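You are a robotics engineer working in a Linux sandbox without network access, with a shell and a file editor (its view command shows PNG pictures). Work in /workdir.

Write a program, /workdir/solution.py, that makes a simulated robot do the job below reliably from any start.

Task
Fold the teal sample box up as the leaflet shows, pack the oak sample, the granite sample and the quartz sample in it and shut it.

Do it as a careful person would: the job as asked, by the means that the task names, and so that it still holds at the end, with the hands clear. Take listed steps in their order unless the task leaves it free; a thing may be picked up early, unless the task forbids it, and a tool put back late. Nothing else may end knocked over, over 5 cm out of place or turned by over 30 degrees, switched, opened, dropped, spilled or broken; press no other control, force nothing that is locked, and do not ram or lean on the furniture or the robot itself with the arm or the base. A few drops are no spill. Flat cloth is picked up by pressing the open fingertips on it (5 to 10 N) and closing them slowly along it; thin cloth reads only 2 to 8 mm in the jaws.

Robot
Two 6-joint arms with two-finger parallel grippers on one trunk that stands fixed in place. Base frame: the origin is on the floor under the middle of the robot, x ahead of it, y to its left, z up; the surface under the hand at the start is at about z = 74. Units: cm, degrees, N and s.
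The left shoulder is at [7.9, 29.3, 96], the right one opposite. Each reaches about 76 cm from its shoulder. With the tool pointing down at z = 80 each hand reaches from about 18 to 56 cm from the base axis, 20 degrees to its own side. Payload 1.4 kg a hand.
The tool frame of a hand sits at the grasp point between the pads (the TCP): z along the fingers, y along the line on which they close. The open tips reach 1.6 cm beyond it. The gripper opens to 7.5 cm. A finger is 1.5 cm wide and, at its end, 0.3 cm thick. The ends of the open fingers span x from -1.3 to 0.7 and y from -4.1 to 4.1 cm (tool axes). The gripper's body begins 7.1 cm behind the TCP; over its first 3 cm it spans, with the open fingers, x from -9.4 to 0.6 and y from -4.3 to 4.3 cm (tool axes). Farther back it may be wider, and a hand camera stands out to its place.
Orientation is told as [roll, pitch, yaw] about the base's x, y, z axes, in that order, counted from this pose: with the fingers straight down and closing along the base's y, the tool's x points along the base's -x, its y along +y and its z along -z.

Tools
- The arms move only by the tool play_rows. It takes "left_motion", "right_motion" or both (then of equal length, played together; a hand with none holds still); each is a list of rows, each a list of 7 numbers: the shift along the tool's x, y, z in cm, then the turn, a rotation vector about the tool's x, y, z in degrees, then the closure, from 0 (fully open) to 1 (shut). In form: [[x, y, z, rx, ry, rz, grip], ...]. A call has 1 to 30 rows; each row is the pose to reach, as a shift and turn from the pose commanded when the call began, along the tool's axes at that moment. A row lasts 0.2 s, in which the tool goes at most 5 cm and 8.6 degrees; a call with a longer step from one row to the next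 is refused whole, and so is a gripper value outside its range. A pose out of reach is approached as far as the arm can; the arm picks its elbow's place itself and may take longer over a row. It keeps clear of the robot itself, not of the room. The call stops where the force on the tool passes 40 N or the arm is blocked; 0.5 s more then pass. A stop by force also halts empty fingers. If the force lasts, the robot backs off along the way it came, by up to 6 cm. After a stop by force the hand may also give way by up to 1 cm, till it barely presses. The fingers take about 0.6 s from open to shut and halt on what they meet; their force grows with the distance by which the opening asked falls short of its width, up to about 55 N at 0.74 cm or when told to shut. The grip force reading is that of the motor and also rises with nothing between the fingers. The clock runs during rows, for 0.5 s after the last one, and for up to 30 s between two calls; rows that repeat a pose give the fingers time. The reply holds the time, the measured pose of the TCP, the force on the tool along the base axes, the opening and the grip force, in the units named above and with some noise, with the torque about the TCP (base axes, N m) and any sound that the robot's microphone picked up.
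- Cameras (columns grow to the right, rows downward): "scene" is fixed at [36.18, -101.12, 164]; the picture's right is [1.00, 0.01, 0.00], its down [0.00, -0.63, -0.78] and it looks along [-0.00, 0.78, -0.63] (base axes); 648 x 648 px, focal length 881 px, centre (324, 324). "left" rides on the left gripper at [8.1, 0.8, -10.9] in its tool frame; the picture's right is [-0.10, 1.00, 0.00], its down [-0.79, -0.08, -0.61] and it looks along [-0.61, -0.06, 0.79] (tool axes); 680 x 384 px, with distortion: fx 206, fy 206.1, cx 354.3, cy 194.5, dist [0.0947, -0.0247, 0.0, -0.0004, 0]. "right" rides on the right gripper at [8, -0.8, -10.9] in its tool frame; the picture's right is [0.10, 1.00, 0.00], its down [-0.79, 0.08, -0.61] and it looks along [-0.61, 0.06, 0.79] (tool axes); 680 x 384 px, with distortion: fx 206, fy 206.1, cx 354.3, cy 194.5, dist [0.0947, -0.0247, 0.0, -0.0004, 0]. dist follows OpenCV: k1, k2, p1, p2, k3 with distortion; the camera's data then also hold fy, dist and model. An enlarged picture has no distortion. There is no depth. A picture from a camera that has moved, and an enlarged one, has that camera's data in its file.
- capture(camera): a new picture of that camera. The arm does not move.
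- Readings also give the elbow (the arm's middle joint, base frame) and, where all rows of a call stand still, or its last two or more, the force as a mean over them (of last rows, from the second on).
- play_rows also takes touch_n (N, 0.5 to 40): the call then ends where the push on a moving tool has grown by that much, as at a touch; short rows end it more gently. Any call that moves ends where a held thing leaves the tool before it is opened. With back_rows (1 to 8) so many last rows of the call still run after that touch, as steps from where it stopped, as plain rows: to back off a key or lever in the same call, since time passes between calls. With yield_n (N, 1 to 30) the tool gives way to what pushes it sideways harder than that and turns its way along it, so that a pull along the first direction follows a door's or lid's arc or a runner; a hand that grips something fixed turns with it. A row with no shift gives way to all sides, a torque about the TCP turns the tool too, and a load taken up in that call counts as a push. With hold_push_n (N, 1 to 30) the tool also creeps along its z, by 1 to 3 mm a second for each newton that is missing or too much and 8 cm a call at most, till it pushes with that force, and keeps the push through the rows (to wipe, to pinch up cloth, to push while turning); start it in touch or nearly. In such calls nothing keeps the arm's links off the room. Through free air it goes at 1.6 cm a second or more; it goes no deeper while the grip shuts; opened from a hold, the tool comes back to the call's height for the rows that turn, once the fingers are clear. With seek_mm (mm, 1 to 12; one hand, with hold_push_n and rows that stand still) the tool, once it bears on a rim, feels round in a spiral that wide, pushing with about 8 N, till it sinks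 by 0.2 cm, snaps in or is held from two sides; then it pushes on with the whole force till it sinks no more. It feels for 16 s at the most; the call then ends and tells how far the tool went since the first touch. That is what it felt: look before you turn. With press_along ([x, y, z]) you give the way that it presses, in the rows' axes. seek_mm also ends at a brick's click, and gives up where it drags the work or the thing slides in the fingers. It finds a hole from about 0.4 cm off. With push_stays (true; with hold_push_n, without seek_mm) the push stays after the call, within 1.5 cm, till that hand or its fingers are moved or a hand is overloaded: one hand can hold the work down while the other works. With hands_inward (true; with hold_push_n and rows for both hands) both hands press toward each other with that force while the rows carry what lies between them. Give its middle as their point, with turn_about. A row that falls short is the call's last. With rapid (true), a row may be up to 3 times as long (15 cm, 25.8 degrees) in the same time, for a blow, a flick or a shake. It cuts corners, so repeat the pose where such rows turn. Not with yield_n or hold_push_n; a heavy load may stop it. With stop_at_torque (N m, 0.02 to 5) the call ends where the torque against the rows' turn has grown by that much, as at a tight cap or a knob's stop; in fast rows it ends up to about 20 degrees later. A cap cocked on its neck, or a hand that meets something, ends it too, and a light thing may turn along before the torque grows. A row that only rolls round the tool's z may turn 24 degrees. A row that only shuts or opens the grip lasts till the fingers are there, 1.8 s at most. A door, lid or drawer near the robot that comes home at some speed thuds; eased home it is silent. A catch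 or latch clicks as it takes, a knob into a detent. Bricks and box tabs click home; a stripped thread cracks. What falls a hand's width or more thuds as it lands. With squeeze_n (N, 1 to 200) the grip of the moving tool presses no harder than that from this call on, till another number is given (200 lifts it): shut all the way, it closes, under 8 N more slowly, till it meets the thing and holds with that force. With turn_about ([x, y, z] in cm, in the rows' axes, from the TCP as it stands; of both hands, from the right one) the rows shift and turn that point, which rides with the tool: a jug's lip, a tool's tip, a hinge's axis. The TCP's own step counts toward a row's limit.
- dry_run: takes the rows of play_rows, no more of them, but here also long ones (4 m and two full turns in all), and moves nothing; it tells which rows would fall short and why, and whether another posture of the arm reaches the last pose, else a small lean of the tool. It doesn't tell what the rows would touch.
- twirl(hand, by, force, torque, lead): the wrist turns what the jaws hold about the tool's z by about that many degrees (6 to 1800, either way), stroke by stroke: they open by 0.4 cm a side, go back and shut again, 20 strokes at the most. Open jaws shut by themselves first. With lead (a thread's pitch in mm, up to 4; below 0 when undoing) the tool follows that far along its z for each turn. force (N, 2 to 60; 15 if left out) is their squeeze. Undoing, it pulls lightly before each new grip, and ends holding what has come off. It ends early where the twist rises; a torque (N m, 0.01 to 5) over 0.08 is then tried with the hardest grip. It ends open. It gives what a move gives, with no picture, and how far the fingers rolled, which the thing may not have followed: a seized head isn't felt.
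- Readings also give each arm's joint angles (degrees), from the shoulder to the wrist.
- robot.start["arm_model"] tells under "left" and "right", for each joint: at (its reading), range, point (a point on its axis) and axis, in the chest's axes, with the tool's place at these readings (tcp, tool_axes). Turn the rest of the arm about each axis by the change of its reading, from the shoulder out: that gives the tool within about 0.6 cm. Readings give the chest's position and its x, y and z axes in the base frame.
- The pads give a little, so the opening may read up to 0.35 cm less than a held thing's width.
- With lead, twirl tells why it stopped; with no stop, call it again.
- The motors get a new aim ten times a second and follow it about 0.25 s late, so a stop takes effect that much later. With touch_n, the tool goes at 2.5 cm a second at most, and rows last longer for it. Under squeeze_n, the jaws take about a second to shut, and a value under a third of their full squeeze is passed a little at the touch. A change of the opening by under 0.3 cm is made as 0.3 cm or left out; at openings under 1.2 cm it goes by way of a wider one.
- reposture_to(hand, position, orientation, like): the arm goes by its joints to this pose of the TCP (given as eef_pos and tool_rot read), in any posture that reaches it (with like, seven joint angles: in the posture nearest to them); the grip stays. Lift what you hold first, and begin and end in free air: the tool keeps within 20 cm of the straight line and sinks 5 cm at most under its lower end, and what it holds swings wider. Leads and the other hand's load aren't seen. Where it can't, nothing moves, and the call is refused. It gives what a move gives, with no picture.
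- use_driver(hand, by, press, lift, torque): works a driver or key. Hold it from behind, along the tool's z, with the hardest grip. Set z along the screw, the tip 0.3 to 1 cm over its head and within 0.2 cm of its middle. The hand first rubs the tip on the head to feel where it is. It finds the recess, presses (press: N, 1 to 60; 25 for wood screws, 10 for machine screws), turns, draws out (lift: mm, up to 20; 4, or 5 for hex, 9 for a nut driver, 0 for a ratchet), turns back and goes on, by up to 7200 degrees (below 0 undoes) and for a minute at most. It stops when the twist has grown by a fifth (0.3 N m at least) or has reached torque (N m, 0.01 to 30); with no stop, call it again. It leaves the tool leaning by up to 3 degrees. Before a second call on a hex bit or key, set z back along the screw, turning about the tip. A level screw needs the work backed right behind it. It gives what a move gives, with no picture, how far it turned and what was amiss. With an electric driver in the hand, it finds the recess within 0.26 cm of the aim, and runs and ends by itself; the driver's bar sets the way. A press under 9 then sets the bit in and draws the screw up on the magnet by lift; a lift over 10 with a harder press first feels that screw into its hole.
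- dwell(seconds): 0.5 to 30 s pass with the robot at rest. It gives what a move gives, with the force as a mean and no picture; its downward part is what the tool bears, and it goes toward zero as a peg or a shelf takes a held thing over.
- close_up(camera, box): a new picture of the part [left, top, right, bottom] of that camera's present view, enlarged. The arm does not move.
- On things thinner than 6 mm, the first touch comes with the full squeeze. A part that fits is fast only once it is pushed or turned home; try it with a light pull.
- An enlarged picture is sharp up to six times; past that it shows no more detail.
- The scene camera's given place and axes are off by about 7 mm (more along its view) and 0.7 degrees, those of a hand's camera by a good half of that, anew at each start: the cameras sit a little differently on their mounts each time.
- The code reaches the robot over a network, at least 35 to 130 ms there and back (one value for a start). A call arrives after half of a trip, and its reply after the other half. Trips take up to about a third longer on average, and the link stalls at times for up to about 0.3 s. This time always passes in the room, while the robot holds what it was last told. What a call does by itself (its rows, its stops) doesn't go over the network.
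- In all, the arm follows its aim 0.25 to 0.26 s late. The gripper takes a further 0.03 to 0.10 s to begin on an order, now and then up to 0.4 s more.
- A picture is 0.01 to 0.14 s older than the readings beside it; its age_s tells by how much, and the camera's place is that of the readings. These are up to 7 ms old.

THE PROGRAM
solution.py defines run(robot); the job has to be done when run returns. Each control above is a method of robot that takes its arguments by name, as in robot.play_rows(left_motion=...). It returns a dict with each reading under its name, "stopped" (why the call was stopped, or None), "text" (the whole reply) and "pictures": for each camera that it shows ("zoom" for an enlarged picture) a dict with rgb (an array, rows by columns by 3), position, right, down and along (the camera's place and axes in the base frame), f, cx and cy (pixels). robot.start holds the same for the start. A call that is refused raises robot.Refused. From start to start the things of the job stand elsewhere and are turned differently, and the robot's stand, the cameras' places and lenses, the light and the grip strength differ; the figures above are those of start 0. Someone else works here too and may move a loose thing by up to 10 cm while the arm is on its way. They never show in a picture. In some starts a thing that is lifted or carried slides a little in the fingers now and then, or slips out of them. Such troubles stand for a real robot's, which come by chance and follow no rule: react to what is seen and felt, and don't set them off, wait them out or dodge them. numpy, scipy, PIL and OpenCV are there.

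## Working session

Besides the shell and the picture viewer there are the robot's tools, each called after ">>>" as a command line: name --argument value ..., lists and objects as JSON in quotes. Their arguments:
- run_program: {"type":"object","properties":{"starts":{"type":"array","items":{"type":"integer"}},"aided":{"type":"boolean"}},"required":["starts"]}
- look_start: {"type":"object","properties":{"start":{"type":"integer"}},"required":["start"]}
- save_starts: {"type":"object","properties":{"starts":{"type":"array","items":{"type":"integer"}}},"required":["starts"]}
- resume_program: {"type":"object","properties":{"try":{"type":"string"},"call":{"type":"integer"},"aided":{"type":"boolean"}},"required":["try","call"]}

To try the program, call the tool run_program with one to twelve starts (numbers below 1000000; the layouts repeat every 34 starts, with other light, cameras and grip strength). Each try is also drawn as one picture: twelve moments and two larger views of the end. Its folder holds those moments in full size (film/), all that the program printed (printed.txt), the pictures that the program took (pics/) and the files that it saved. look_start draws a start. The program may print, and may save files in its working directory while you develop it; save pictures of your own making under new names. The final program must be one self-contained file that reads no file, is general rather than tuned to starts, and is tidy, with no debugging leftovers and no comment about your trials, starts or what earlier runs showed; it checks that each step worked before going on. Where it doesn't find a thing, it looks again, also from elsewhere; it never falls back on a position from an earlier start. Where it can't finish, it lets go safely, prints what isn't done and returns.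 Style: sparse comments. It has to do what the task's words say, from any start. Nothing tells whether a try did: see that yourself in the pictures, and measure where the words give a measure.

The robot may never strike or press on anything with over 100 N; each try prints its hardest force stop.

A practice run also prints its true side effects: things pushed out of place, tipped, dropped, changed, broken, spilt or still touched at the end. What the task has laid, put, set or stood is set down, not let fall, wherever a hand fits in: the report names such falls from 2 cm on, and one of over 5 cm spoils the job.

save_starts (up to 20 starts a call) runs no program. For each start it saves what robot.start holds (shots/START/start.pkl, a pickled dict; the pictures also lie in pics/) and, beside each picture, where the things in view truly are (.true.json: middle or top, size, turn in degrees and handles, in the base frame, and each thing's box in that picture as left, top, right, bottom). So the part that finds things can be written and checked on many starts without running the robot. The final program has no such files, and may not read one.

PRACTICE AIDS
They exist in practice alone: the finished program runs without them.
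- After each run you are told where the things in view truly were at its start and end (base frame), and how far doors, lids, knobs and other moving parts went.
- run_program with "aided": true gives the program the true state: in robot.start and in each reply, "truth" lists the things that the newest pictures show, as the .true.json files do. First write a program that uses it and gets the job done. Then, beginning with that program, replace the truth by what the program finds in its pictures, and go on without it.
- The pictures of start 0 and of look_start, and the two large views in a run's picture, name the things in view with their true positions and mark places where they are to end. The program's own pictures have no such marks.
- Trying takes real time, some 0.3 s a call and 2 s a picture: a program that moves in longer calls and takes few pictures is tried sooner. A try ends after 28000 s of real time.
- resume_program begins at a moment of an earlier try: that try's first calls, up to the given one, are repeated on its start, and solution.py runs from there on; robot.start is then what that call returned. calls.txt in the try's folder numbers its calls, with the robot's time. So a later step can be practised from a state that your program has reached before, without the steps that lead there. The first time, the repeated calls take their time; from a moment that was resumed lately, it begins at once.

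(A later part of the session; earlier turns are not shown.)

View /workdir/scratch/blank.png

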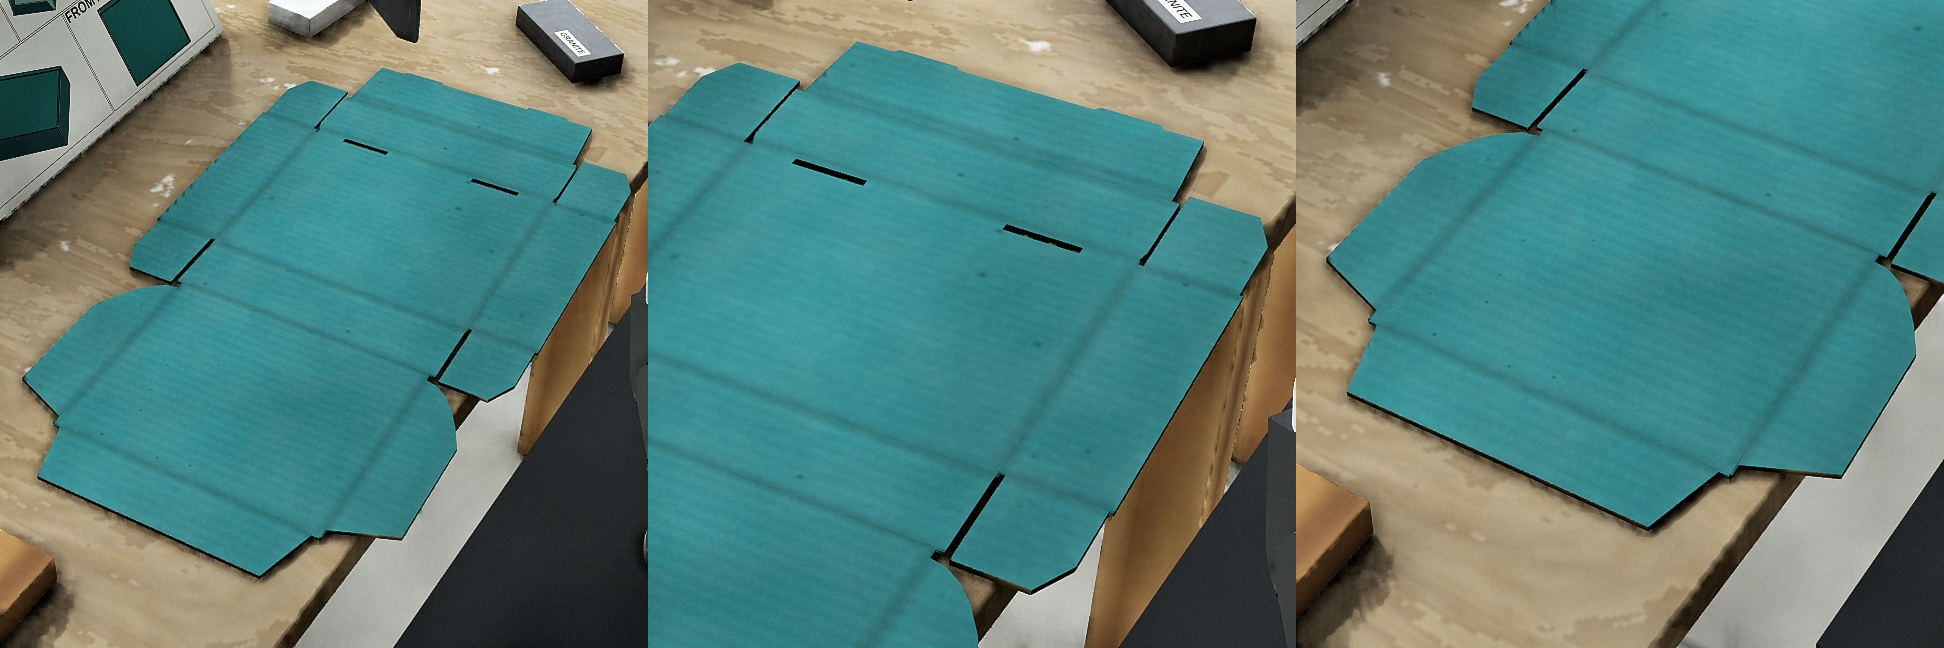

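View /workdir/scratch/m1.png

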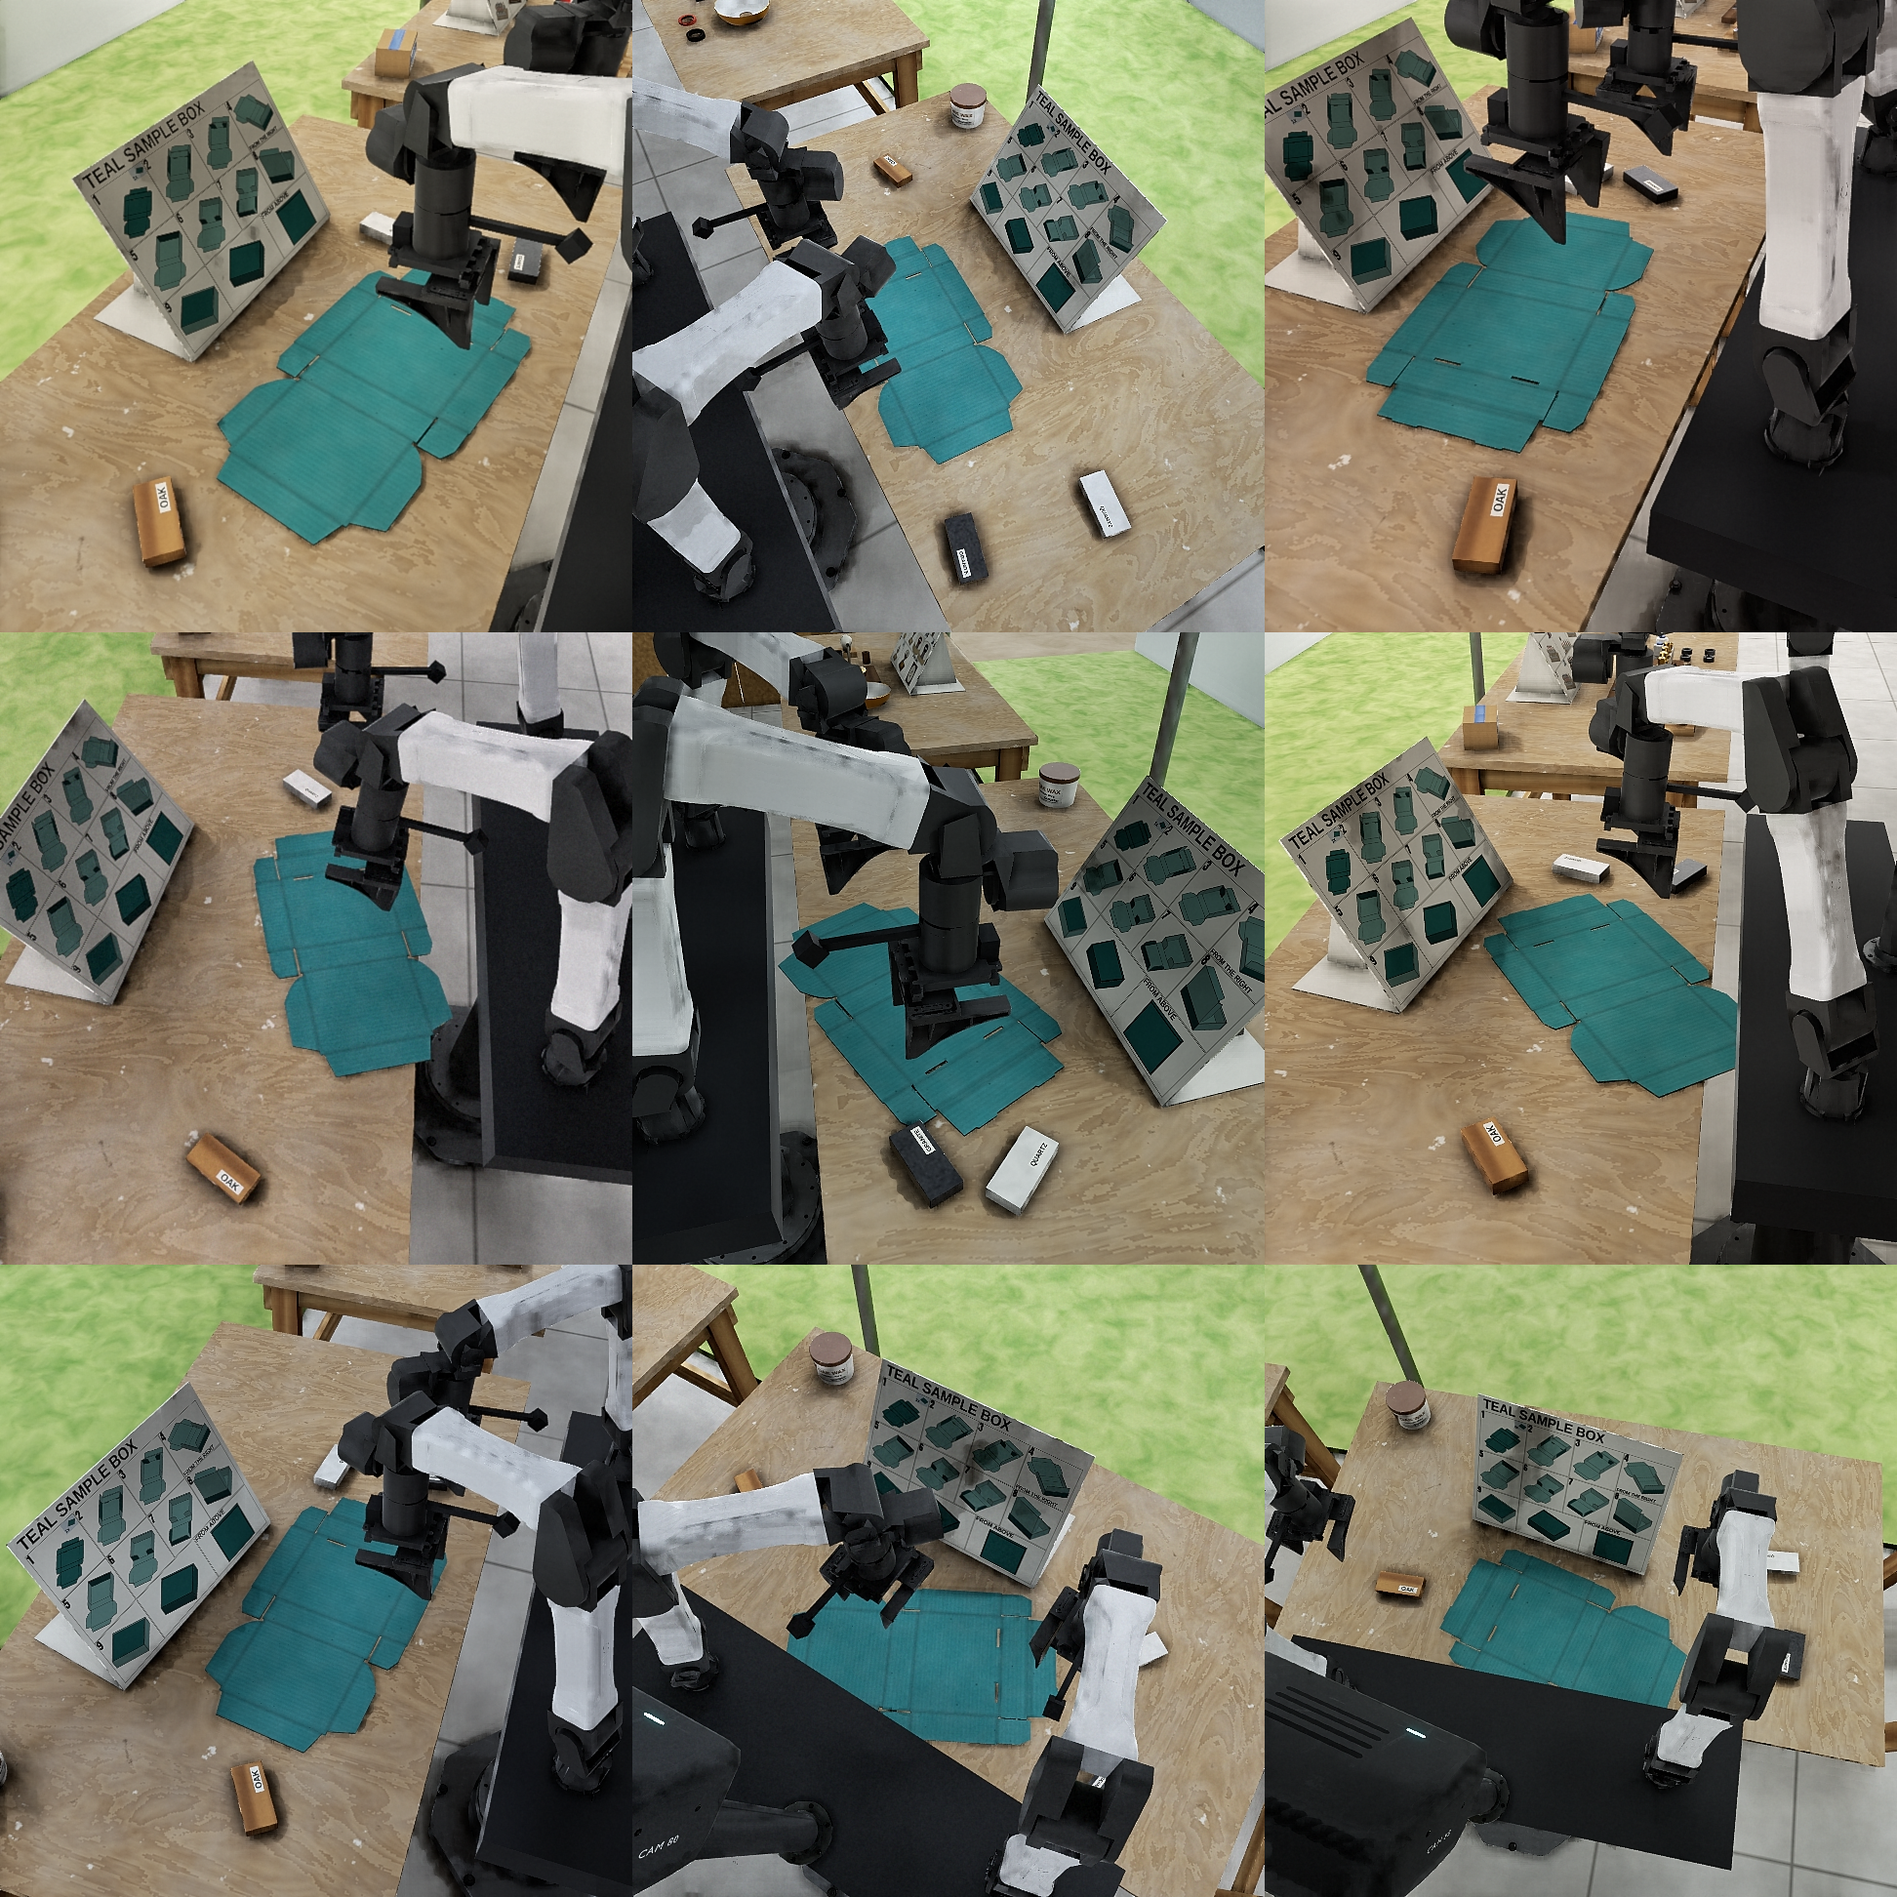

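```bash
cd /workdir; cat runs/005_start2/pics/011_zoom.json; cat > tools/rect.py <<'E'
import json,numpy as np,cv2,sys
from PIL import Image
def load(p):
    c=json.load(open(p+'.json')); c={k:(np.array(v) if isinstance(v,list) else v) for k,v in c.items()}
    c['rgb']=np.array(Image.open(p+'.png').convert('RGB')); return c
def proj(c,P):
    d=P-c['position']; z=d@c['along']; x=d@c['right']/z; y=d@c['down']/z
    if 'dist' in c:
        k1,k2,p1,p2,k3=c['dist']; r2=x*x+y*y; g=1+k1*r2+k2*r2*r2+k3*r2**3
        x,y=x*g+2*p1*x*y+p2*(r2+2*x*x),y*g+p1*(r2+2*y*y)+2*p2*x*y
    return np.stack([c['cx']+c['f']*x,c['cy']+c.get('fy',c['f'])*y],-1)
if __name__=='__main__':
    c=load('runs/005_start2/pics/011_zoom')
    yaw=np.radians(4.0); s=30
    u,v=np.meshgrid(np.arange(-18,18,1/s),np.arange(36,-22,-1/s))
    P=np.stack([38+u*np.cos(yaw)-v*np.sin(yaw),2.9+u*np.sin(yaw)+v*np.cos(yaw),74.3+0*u],-1)
    px=proj(c,P).astype(np.float32)-0.5
    im=cv2.remap(c['rgb'],px[...,0],px[...,1],cv2.INTER_CUBIC)
    for a in range(-18,19,2):
        cv2.line(im,((a+18)*s,0),((a+18)*s,12),(255,255,0)); cv2.putText(im,str(a),((a+18)*s,25),0,.4,(255,255,0))
    for a in range(-22,37,2):
        cv2.line(im,(0,(36-a)*s),(12,(36-a)*s),(255,255,0)); cv2.putText(im,str(a),(14,(36-a)*s),0,.4,(255,255,0))
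    Image.fromarray(im).save('scratch/rect.png')
E
python3 tools/rect.py
```

```text
{"position": [0.58, 76.85, 139.16], "right": [-0.8332, -0.553, 0.0], "down": [-0.3519, 0.5302, -0.7714], "along": [0.4266, -0.6427, -0.6363], "f": 1452.7, "cx": 245.6, "cy": 271.1, "age_s": 0.024}
```

View /workdir/scratch/rect.png

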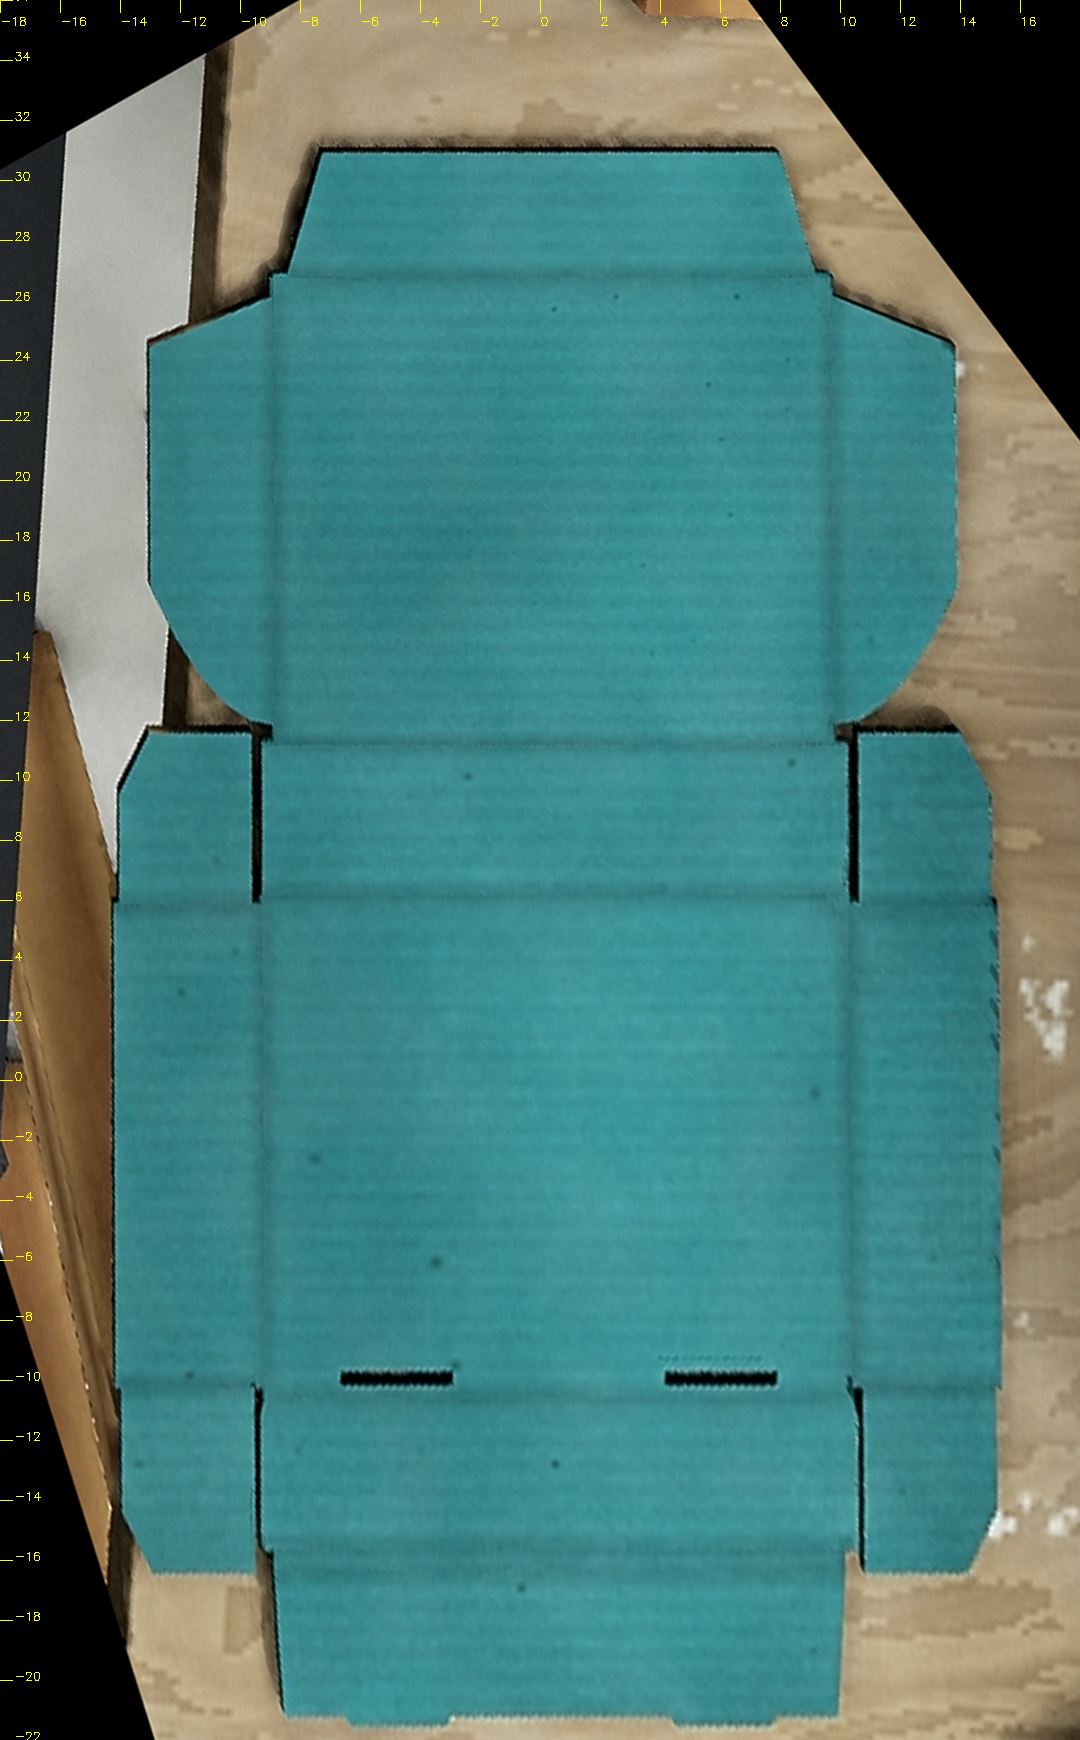

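```bash
cd /workdir; pip list 2>/dev/null; which gcc g++ cc; cat runs/005_start2/calls.txt | head -3
cat > lib.py <<'E'
import numpy as np, json, pickle
from scipy.spatial.transform import Rotation as Rot
R0=np.diag([-1.,1.,-1.])
def rpy(r,p,y): return Rot.from_euler('xyz',[r,p,y],degrees=True).as_matrix()@R0
def to_rpy(R): return Rot.from_matrix(R@R0.T).as_euler('xyz',degrees=True)
E
cat > solution.py <<'E'
import numpy as np, json
from scipy.spatial.transform import Rotation as Rot
R0=np.diag([-1.,1.,-1.])
def rpy(r,p,y): return Rot.from_euler('xyz',[r,p,y],degrees=True).as_matrix()@R0
class A:
    def __init__(s,robot,h):
        s.r=robot;s.h=h;s.p=np.array(robot.start[h+'_eef_pos']);s.R=rpy(*robot.start[h+'_tool_rot']);s.g=0
    def go(s,p,R,g=None,**kw):
        if g is not None: s.g=g
        d=s.R.T@(np.array(p)-s.p); w=Rot.from_matrix(s.R.T@R).as_rotvec(degrees=True)
        n=int(max(np.linalg.norm(d)/3,np.linalg.norm(w)/7))+1
        rows=[[*(d*k/n),*(w*k/n),s.g] for k in list(range(1,n+1))+[n,n]]
        r=s.r.play_rows(**{s.h+'_motion':[[float(x) for x in q] for q in rows]},**kw)
        s.p=np.array(p,float);s.R=R
        print(s.h,p,'->',r[s.h+'_eef_pos'],r[s.h+'_tool_rot'],r[s.h+'_joint angles'],r[s.h+'_wrist_force'],r['stopped'],r['clock'],list(r.get('pictures',{})))
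        return r
def zoom(robot,P,half):
    c=robot.start['pictures']['scene'];d=np.array(P)-c['position'];z=d@c['along']
    x=c['cx']+c['f']*(d@c['right'])/z;y=c['cy']+c['f']*(d@c['down'])/z;h=half*c['f']/z
    return robot.close_up(camera='scene',box=[int(x-h),int(y-h),int(x+h),int(y+h)])
def run(robot):
    L=A(robot,'left');Rr=A(robot,'right')
    r=Rr.go([25,-40,100],rpy(0,0,0));print(r['text'])
    for yaw,g in [(56,0),(-34,0),(-34,1),(-124,1),(-124,0),(11,1),(-79,1)]:
        L.go([28,30,88],rpy(0,0,yaw),g)
        L.go([28,30,88],rpy(0,0,yaw),g)
        zoom(robot,[28,30,95],14)
    robot.capture(camera='left')
    L.go([28,30,88],rpy(0,0,0),0)
    robot.capture(camera='left')
    print(robot.dry_run(left_motion=[[-60,0,0,0,0,0,0]])['text'])
E
```

```text
1 0.1 s close_up
2 0.3 s close_up
3 0.4 s close_upwhich: no gcc in (/usr/local/sbin:/usr/local/bin:/usr/sbin:/usr/bin:/sbin:/bin)
which: no g++ in (/usr/local/sbin:/usr/local/bin:/usr/sbin:/usr/bin:/sbin:/bin)
which: no cc in (/usr/local/sbin:/usr/local/bin:/usr/sbin:/usr/bin:/sbin:/bin)
```

>>> run_program --starts '[2]'

```text
start 2: the program ran to its end; ended at 39 s after 26 calls; force stops 0; side effects: none; picture: runs/006_start2/film.png
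truly, at the start (base frame, cm): teal sample box middle [38.0, 2.9, 74.1], turned 4.0 degrees; oak sample middle [39.7, 46.0, 75.0], turned 92.0 degrees; teal sample box inside top [37.9, 3.1, 74.3], turned 4.0 degrees; granite sample middle [36.8, -26.3, 75.0], turned 143.0 degrees; quartz sample middle [57.8, -21.0, 75.0], turned -96.0 degrees; teal sample box left front ear middle [26.6, -8.6, 74.1], turned to -0.0 degrees (shut 90.0, open 0.0); teal sample box left back ear middle [25.2, 12.6, 74.1], turned to 0.0 degrees (shut 90.0, open 0.0); teal sample box back wall middle [37.2, 13.5, 74.1], turned to -0.0 degrees (shut 90.0, open 0.0); teal sample box inner wall middle [39.1, -13.2, 74.1], turned to -0.0 degrees (shut 90.0, open 0.0); teal sample box wall top middle [38.9, -10.4, 74.1], turned to -0.0 degrees (shut 90.0, open 0.0); teal sample box front wall middle [38.7, -7.7, 74.1], turned to -0.0 degrees (shut 90.0, open 0.0); teal sample box left side middle [25.9, 2.1, 74.1], turned to 0.0 degrees (shut 90.0, open 0.0); teal sample box left lid wing middle [25.4, 23.2, 74.1], turned to 0.0 degrees (shut 90.0, open 0.0); teal sample box lid middle [36.5, 23.6, 74.1], turned to 0.0 degrees (shut 90.0, open 0.0); teal sample box right back ear middle [49.3, 14.3, 74.1], turned to 0.0 degrees (shut 90.0, open 0.0); teal sample box right lid wing middle [47.6, 24.7, 74.1], turned to 0.0 degrees (shut 90.0, open 0.0)
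truly, at the end (base frame, cm): teal sample box middle [38.0, 2.9, 74.1], turned 4.0 degrees; oak sample middle [39.7, 46.0, 75.0], turned 92.0 degrees; teal sample box inside top [37.9, 3.1, 74.3], turned 4.0 degrees; granite sample middle [36.8, -26.3, 75.0], turned 143.0 degrees; quartz sample middle [57.8, -21.0, 75.0], turned -96.0 degrees; teal sample box left lid wing middle [25.4, 23.2, 74.1], turned to 0.0 degrees (shut 90.0, open 0.0); teal sample box lid flap middle [35.9, 33.2, 74.1], turned to 0.0 degrees (shut 90.0, open 0.0); teal sample box lid middle [36.5, 23.6, 74.1], turned to 0.0 degrees (shut 90.0, open 0.0); teal sample box left back ear middle [25.2, 12.6, 74.1], turned to 0.0 degrees (shut 90.0, open 0.0); teal sample box back wall middle [37.2, 13.5, 74.1], turned to -0.0 degrees (shut 90.0, open 0.0); teal sample box right lid wing middle [47.6, 24.7, 74.1], turned to 0.0 degrees (shut 90.0, open 0.0); teal sample box right back ear middle [49.3, 14.3, 74.1], turned to 0.0 degrees (shut 90.0, open 0.0); teal sample box left side middle [25.9, 2.1, 74.1], turned to 0.0 degrees (shut 90.0, open 0.0); teal sample box right side middle [50.0, 3.8, 74.1], turned to 0.0 degrees (shut 90.0, open 0.0); teal sample box inner wall middle [39.1, -13.2, 74.1], turned to -0.0 degrees (shut 90.0, open 0.0); teal sample box left front ear middle [26.6, -8.6, 74.1], turned to -0.0 degrees (shut 90.0, open 0.0)
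truly, parts that move: teal sample box left front ear turns from 90 (shut) to 0 (open) degrees: -0 at the start, -0 to -0 on the way, -0 at the end; teal sample box left back ear turns from 90 (shut) to 0 (open) degrees: 0 at the start, 0 to 0 on the way, 0 at the end; teal sample box back wall turns from 90 (shut) to 0 (open) degrees: -0 at the start, -0 to -0 on the way, -0 at the end; teal sample box inner wall turns from 90 (shut) to 0 (open) degrees: -0 at the start, -0 to -0 on the way, -0 at the end; teal sample box wall top turns from 90 (shut) to 0 (open) degrees: -0 at the start, -0 to -0 on the way, -0 at the end; teal sample box front wall turns from 90 (shut) to 0 (open) degrees: -0 at the start, -0 to -0 on the way, -0 at the end; teal sample box left side turns from 90 (shut) to 0 (open) degrees: 0 at the start, 0 to 0 on the way, 0 at the end; teal sample box left lid wing turns from 90 (shut) to 0 (open) degrees: 0 at the start, 0 to 0 on the way, 0 at the end
]
right_gripper_width: 7.5
right_grasp_force: 0.0
right_joint angles: [-22.8, -4.4, 0.0, 104.6, 79.6, 90.2, -22.2]
right_elbow: [6.0, -29.99, 122.32]
right joints allow a turn about the tool's z of: [150.0, -100.0]
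chest position: [0.01, -0.01, 96.0]
chest axes: [[1.0, 0.0, 0.0], [0.0, 1.0, 0.0], [0.0, 0.0, 1.0]]
left [28, 30, 88] -> [27.97, 30.05, 88.0] [0.5, -0.2, 55.6] [-8.2, -0.3, 0.0, 128.4, 52.3, 90.5, 47.4] [1.0, -0.5, -0.9] None 5.7 []
left [28, 30, 88] -> [27.96, 30.05, 88.0] [0.5, -0.2, 55.6] [-8.2, -0.3, 0.0, 128.4, 52.2, 90.5, 47.4] [1.6, 0.0, -0.2] None 6.9 []
left [28, 30, 88] -> [28.09, 30.13, 87.95] [-0.1, 0.4, -33.5] [5.2, 2.4, 0.0, 125.9, 52.2, 90.1, -28.3] [0.4, 1.2, 1.2] None 10.7 []
left [28, 30, 88] -> [28.09, 30.13, 87.94] [-0.1, 0.4, -33.5] [5.2, 2.3, 0.0, 125.9, 52.2, 90.1, -28.3] [0.3, 0.0, -0.1] None 12.0 []
left [28, 30, 88] -> [28.07, 30.07, 87.96] [0.0, 0.3, -33.7] [5.3, 2.1, 0.0, 126.1, 52.1, 90.2, -28.3] [0.3, -0.7, -0.8] None 13.8 []
left [28, 30, 88] -> [28.06, 30.07, 87.96] [0.0, 0.3, -33.7] [5.3, 2.1, 0.0, 126.1, 52.1, 90.2, -28.3] [0.7, -0.4, -0.3] None 15.0 []
left [28, 30, 88] -> [28.26, 29.89, 88.09] [0.4, 0.2, -123.7] [10.8, -11.5, 0.0, 138.1, 53.0, 90.0, -112.9] [0.6, -0.8, 0.7] None 18.8 []
left [28, 30, 88] -> [28.25, 29.9, 88.08] [0.4, 0.2, -123.7] [10.8, -11.6, 0.0, 138.1, 53.0, 90.0, -112.9] [1.4, -0.1, 0.1] None 20.1 []
left [28, 30, 88] -> [28.09, 29.91, 88.0] [0.2, 0.1, -124.0] [10.8, -11.7, 0.0, 138.3, 53.1, 90.0, -113.2] [0.7, -0.1, 0.0] None 21.9 []
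left [28, 30, 88] -> [28.08, 29.91, 88.0] [0.2, 0.1, -124.0] [10.8, -11.7, 0.0, 138.3, 53.1, 90.0, -113.2] [1.3, -1.3, -0.9] None 23.1 []
left [28, 30, 88] -> [27.77, 29.9, 87.92] [0.2, 0.3, 10.3] [-1.4, 2.8, 0.0, 125.4, 52.1, 90.1, 8.9] [-1.1, -0.3, 0.2] None 28.4 []
left [28, 30, 88] -> [27.77, 29.9, 87.93] [0.2, 0.3, 10.3] [-1.4, 2.8, 0.0, 125.4, 52.1, 90.1, 8.9] [-0.8, 0.2, 0.6] None 29.6 []
left [28, 30, 88] -> [28.29, 30.05, 87.99] [0.0, -0.1, -78.4] [10.4, -3.1, 0.0, 131.1, 52.0, 89.9, -68.0] [0.7, 0.4, -1.0] None 33.4 []
left [28, 30, 88] -> [28.29, 30.04, 87.98] [0.0, -0.1, -78.4] [10.4, -3.1, 0.0, 131.1, 52.0, 89.9, -68.0] [0.3, 0.6, -0.2] None 34.7 []
left [28, 30, 88] -> [27.73, 29.99, 87.92] [0.0, 0.4, -0.7] [0.1, 2.9, 0.0, 125.3, 52.2, 90.0, -0.6] [-0.2, -0.3, -0.7] None 38.4 []
left hand would fall short: row 1 (row 1: joint 4 at its end (1 is at the shoulder); short by 35.5 cm and 0.0 degrees; no clear posture reaches the last pose from here)
```

```bash
cd /workdir; cat > tools/mont.py <<'E'
import sys,glob
from PIL import Image,ImageDraw
# usage: mont.py out cols scale files...
out,cols,sc=sys.argv[1],int(sys.argv[2]),float(sys.argv[3]); fs=sys.argv[4:]
ims=[Image.open(f).convert('RGB') for f in fs]
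w=int(max(i.width for i in ims)*sc);h=int(max(i.height for i in ims)*sc)
W=Image.new('RGB',(w*cols,h*((len(ims)+cols-1)//cols)))
for k,(i,f) in enumerate(zip(ims,fs)):
    i=i.resize((int(i.width*sc),int(i.height*sc)),Image.LANCZOS); ImageDraw.Draw(i).text((3,3),f.split('/')[-1],fill=(255,255,0))
    W.paste(i,(w*(k%cols),h*(k//cols)))
W.save(out)
E
python3 tools/mont.py scratch/a.png 3 1 runs/006_start2/pics/*zoom.png runs/006_start2/pics/0[0-9][1-9]_left.png; head -30 runs/006_start2/printed.txt
```

```text
right [25, -40, 100] -> [24.86, -39.78, 99.83] [-0.3, -0.1, -0.5] [-22.8, -4.4, 0.0, 104.6, 79.6, 90.2, -22.2] [-1.3, -0.6, -1.5] None 2.8 []
clock: 2.8
left_eef_pos: [30.99, 12.9, 100.1]
left_tool_rot: [0.4, -0.3, 0.0]
left_wrist_force: [-1.0, 0.0, -0.5]
left_mean force: [0.19, -0.13, 0.1]
left_ft_torque: [-0.04, 0.02, -0.02]
left_gripper_width: 7.5
left_grasp_force: 0.1
left_joint angles: [30.4, 15.1, 0.0, 82.5, 82.3, 90.5, 30.4]
left_elbow: [13.71, 25.48, 121.49]
right_eef_pos: [24.86, -39.78, 99.83]
right_tool_rot: [-0.3, -0.1, -0.5]
right_wrist_force: [-1.3, -0.6, -1.5]
right_mean force: [-0.93, 0.39, -0.59]
right_ft_torque: [0.01, 0.0, -0.04]
right_gripper_width: 7.5
right_grasp_force: 0.0
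right_joint angles: [-22.8, -4.4, 0.0, 104.6, 79.6, 90.2, -22.2]
right_elbow: [6.0, -29.99, 122.32]
right joints allow a turn about the tool's z of: [150.0, -100.0]
chest position: [0.01, -0.01, 96.0]
chest axes: [[1.0, 0.0, 0.0], [0.0, 1.0, 0.0], [0.0, 0.0, 1.0]]
left [28, 30, 88] -> [27.97, 30.05, 88.0] [0.5, -0.2, 55.6] [-8.2, -0.3, 0.0, 128.4, 52.3, 90.5, 47.4] [1.0, -0.5, -0.9] None 5.7 []
left [28, 30, 88] -> [27.96, 30.05, 88.0] [0.5, -0.2, 55.6] [-8.2, -0.3, 0.0, 128.4, 52.2, 90.5, 47.4] [1.6, 0.0, -0.2] None 6.9 []
left [28, 30, 88] -> [28.09, 30.13, 87.95] [-0.1, 0.4, -33.5] [5.2, 2.4, 0.0, 125.9, 52.2, 90.1, -28.3] [0.4, 1.2, 1.2] None 10.7 []
left [28, 30, 88] -> [28.09, 30.13, 87.94] [-0.1, 0.4, -33.5] [5.2, 2.3, 0.0, 125.9, 52.2, 90.1, -28.3] [0.3, 0.0, -0.1] None 12.0 []
left [28, 30, 88] -> [28.07, 30.07, 87.96] [0.0, 0.3, -33.7] [5.3, 2.1, 0.0, 126.1, 52.1, 90.2, -28.3] [0.3, -0.7, -0.8] None 13.8 []
left [28, 30, 88] -> [28.06, 30.07, 87.96] [0.0, 0.3, -33.7] [5.3, 2.1, 0.0, 126.1, 52.1, 90.2, -28.3] [0.7, -0.4, -0.3] None 15.0 []
left [28, 30, 88] -> [28.26, 29.89, 88.09] [0.4, 0.2, -123.7] [10.8, -11.5, 0.0, 138.1, 53.0, 90.0, -112.9] [0.6, -0.8, 0.7] None 18.8 []
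```

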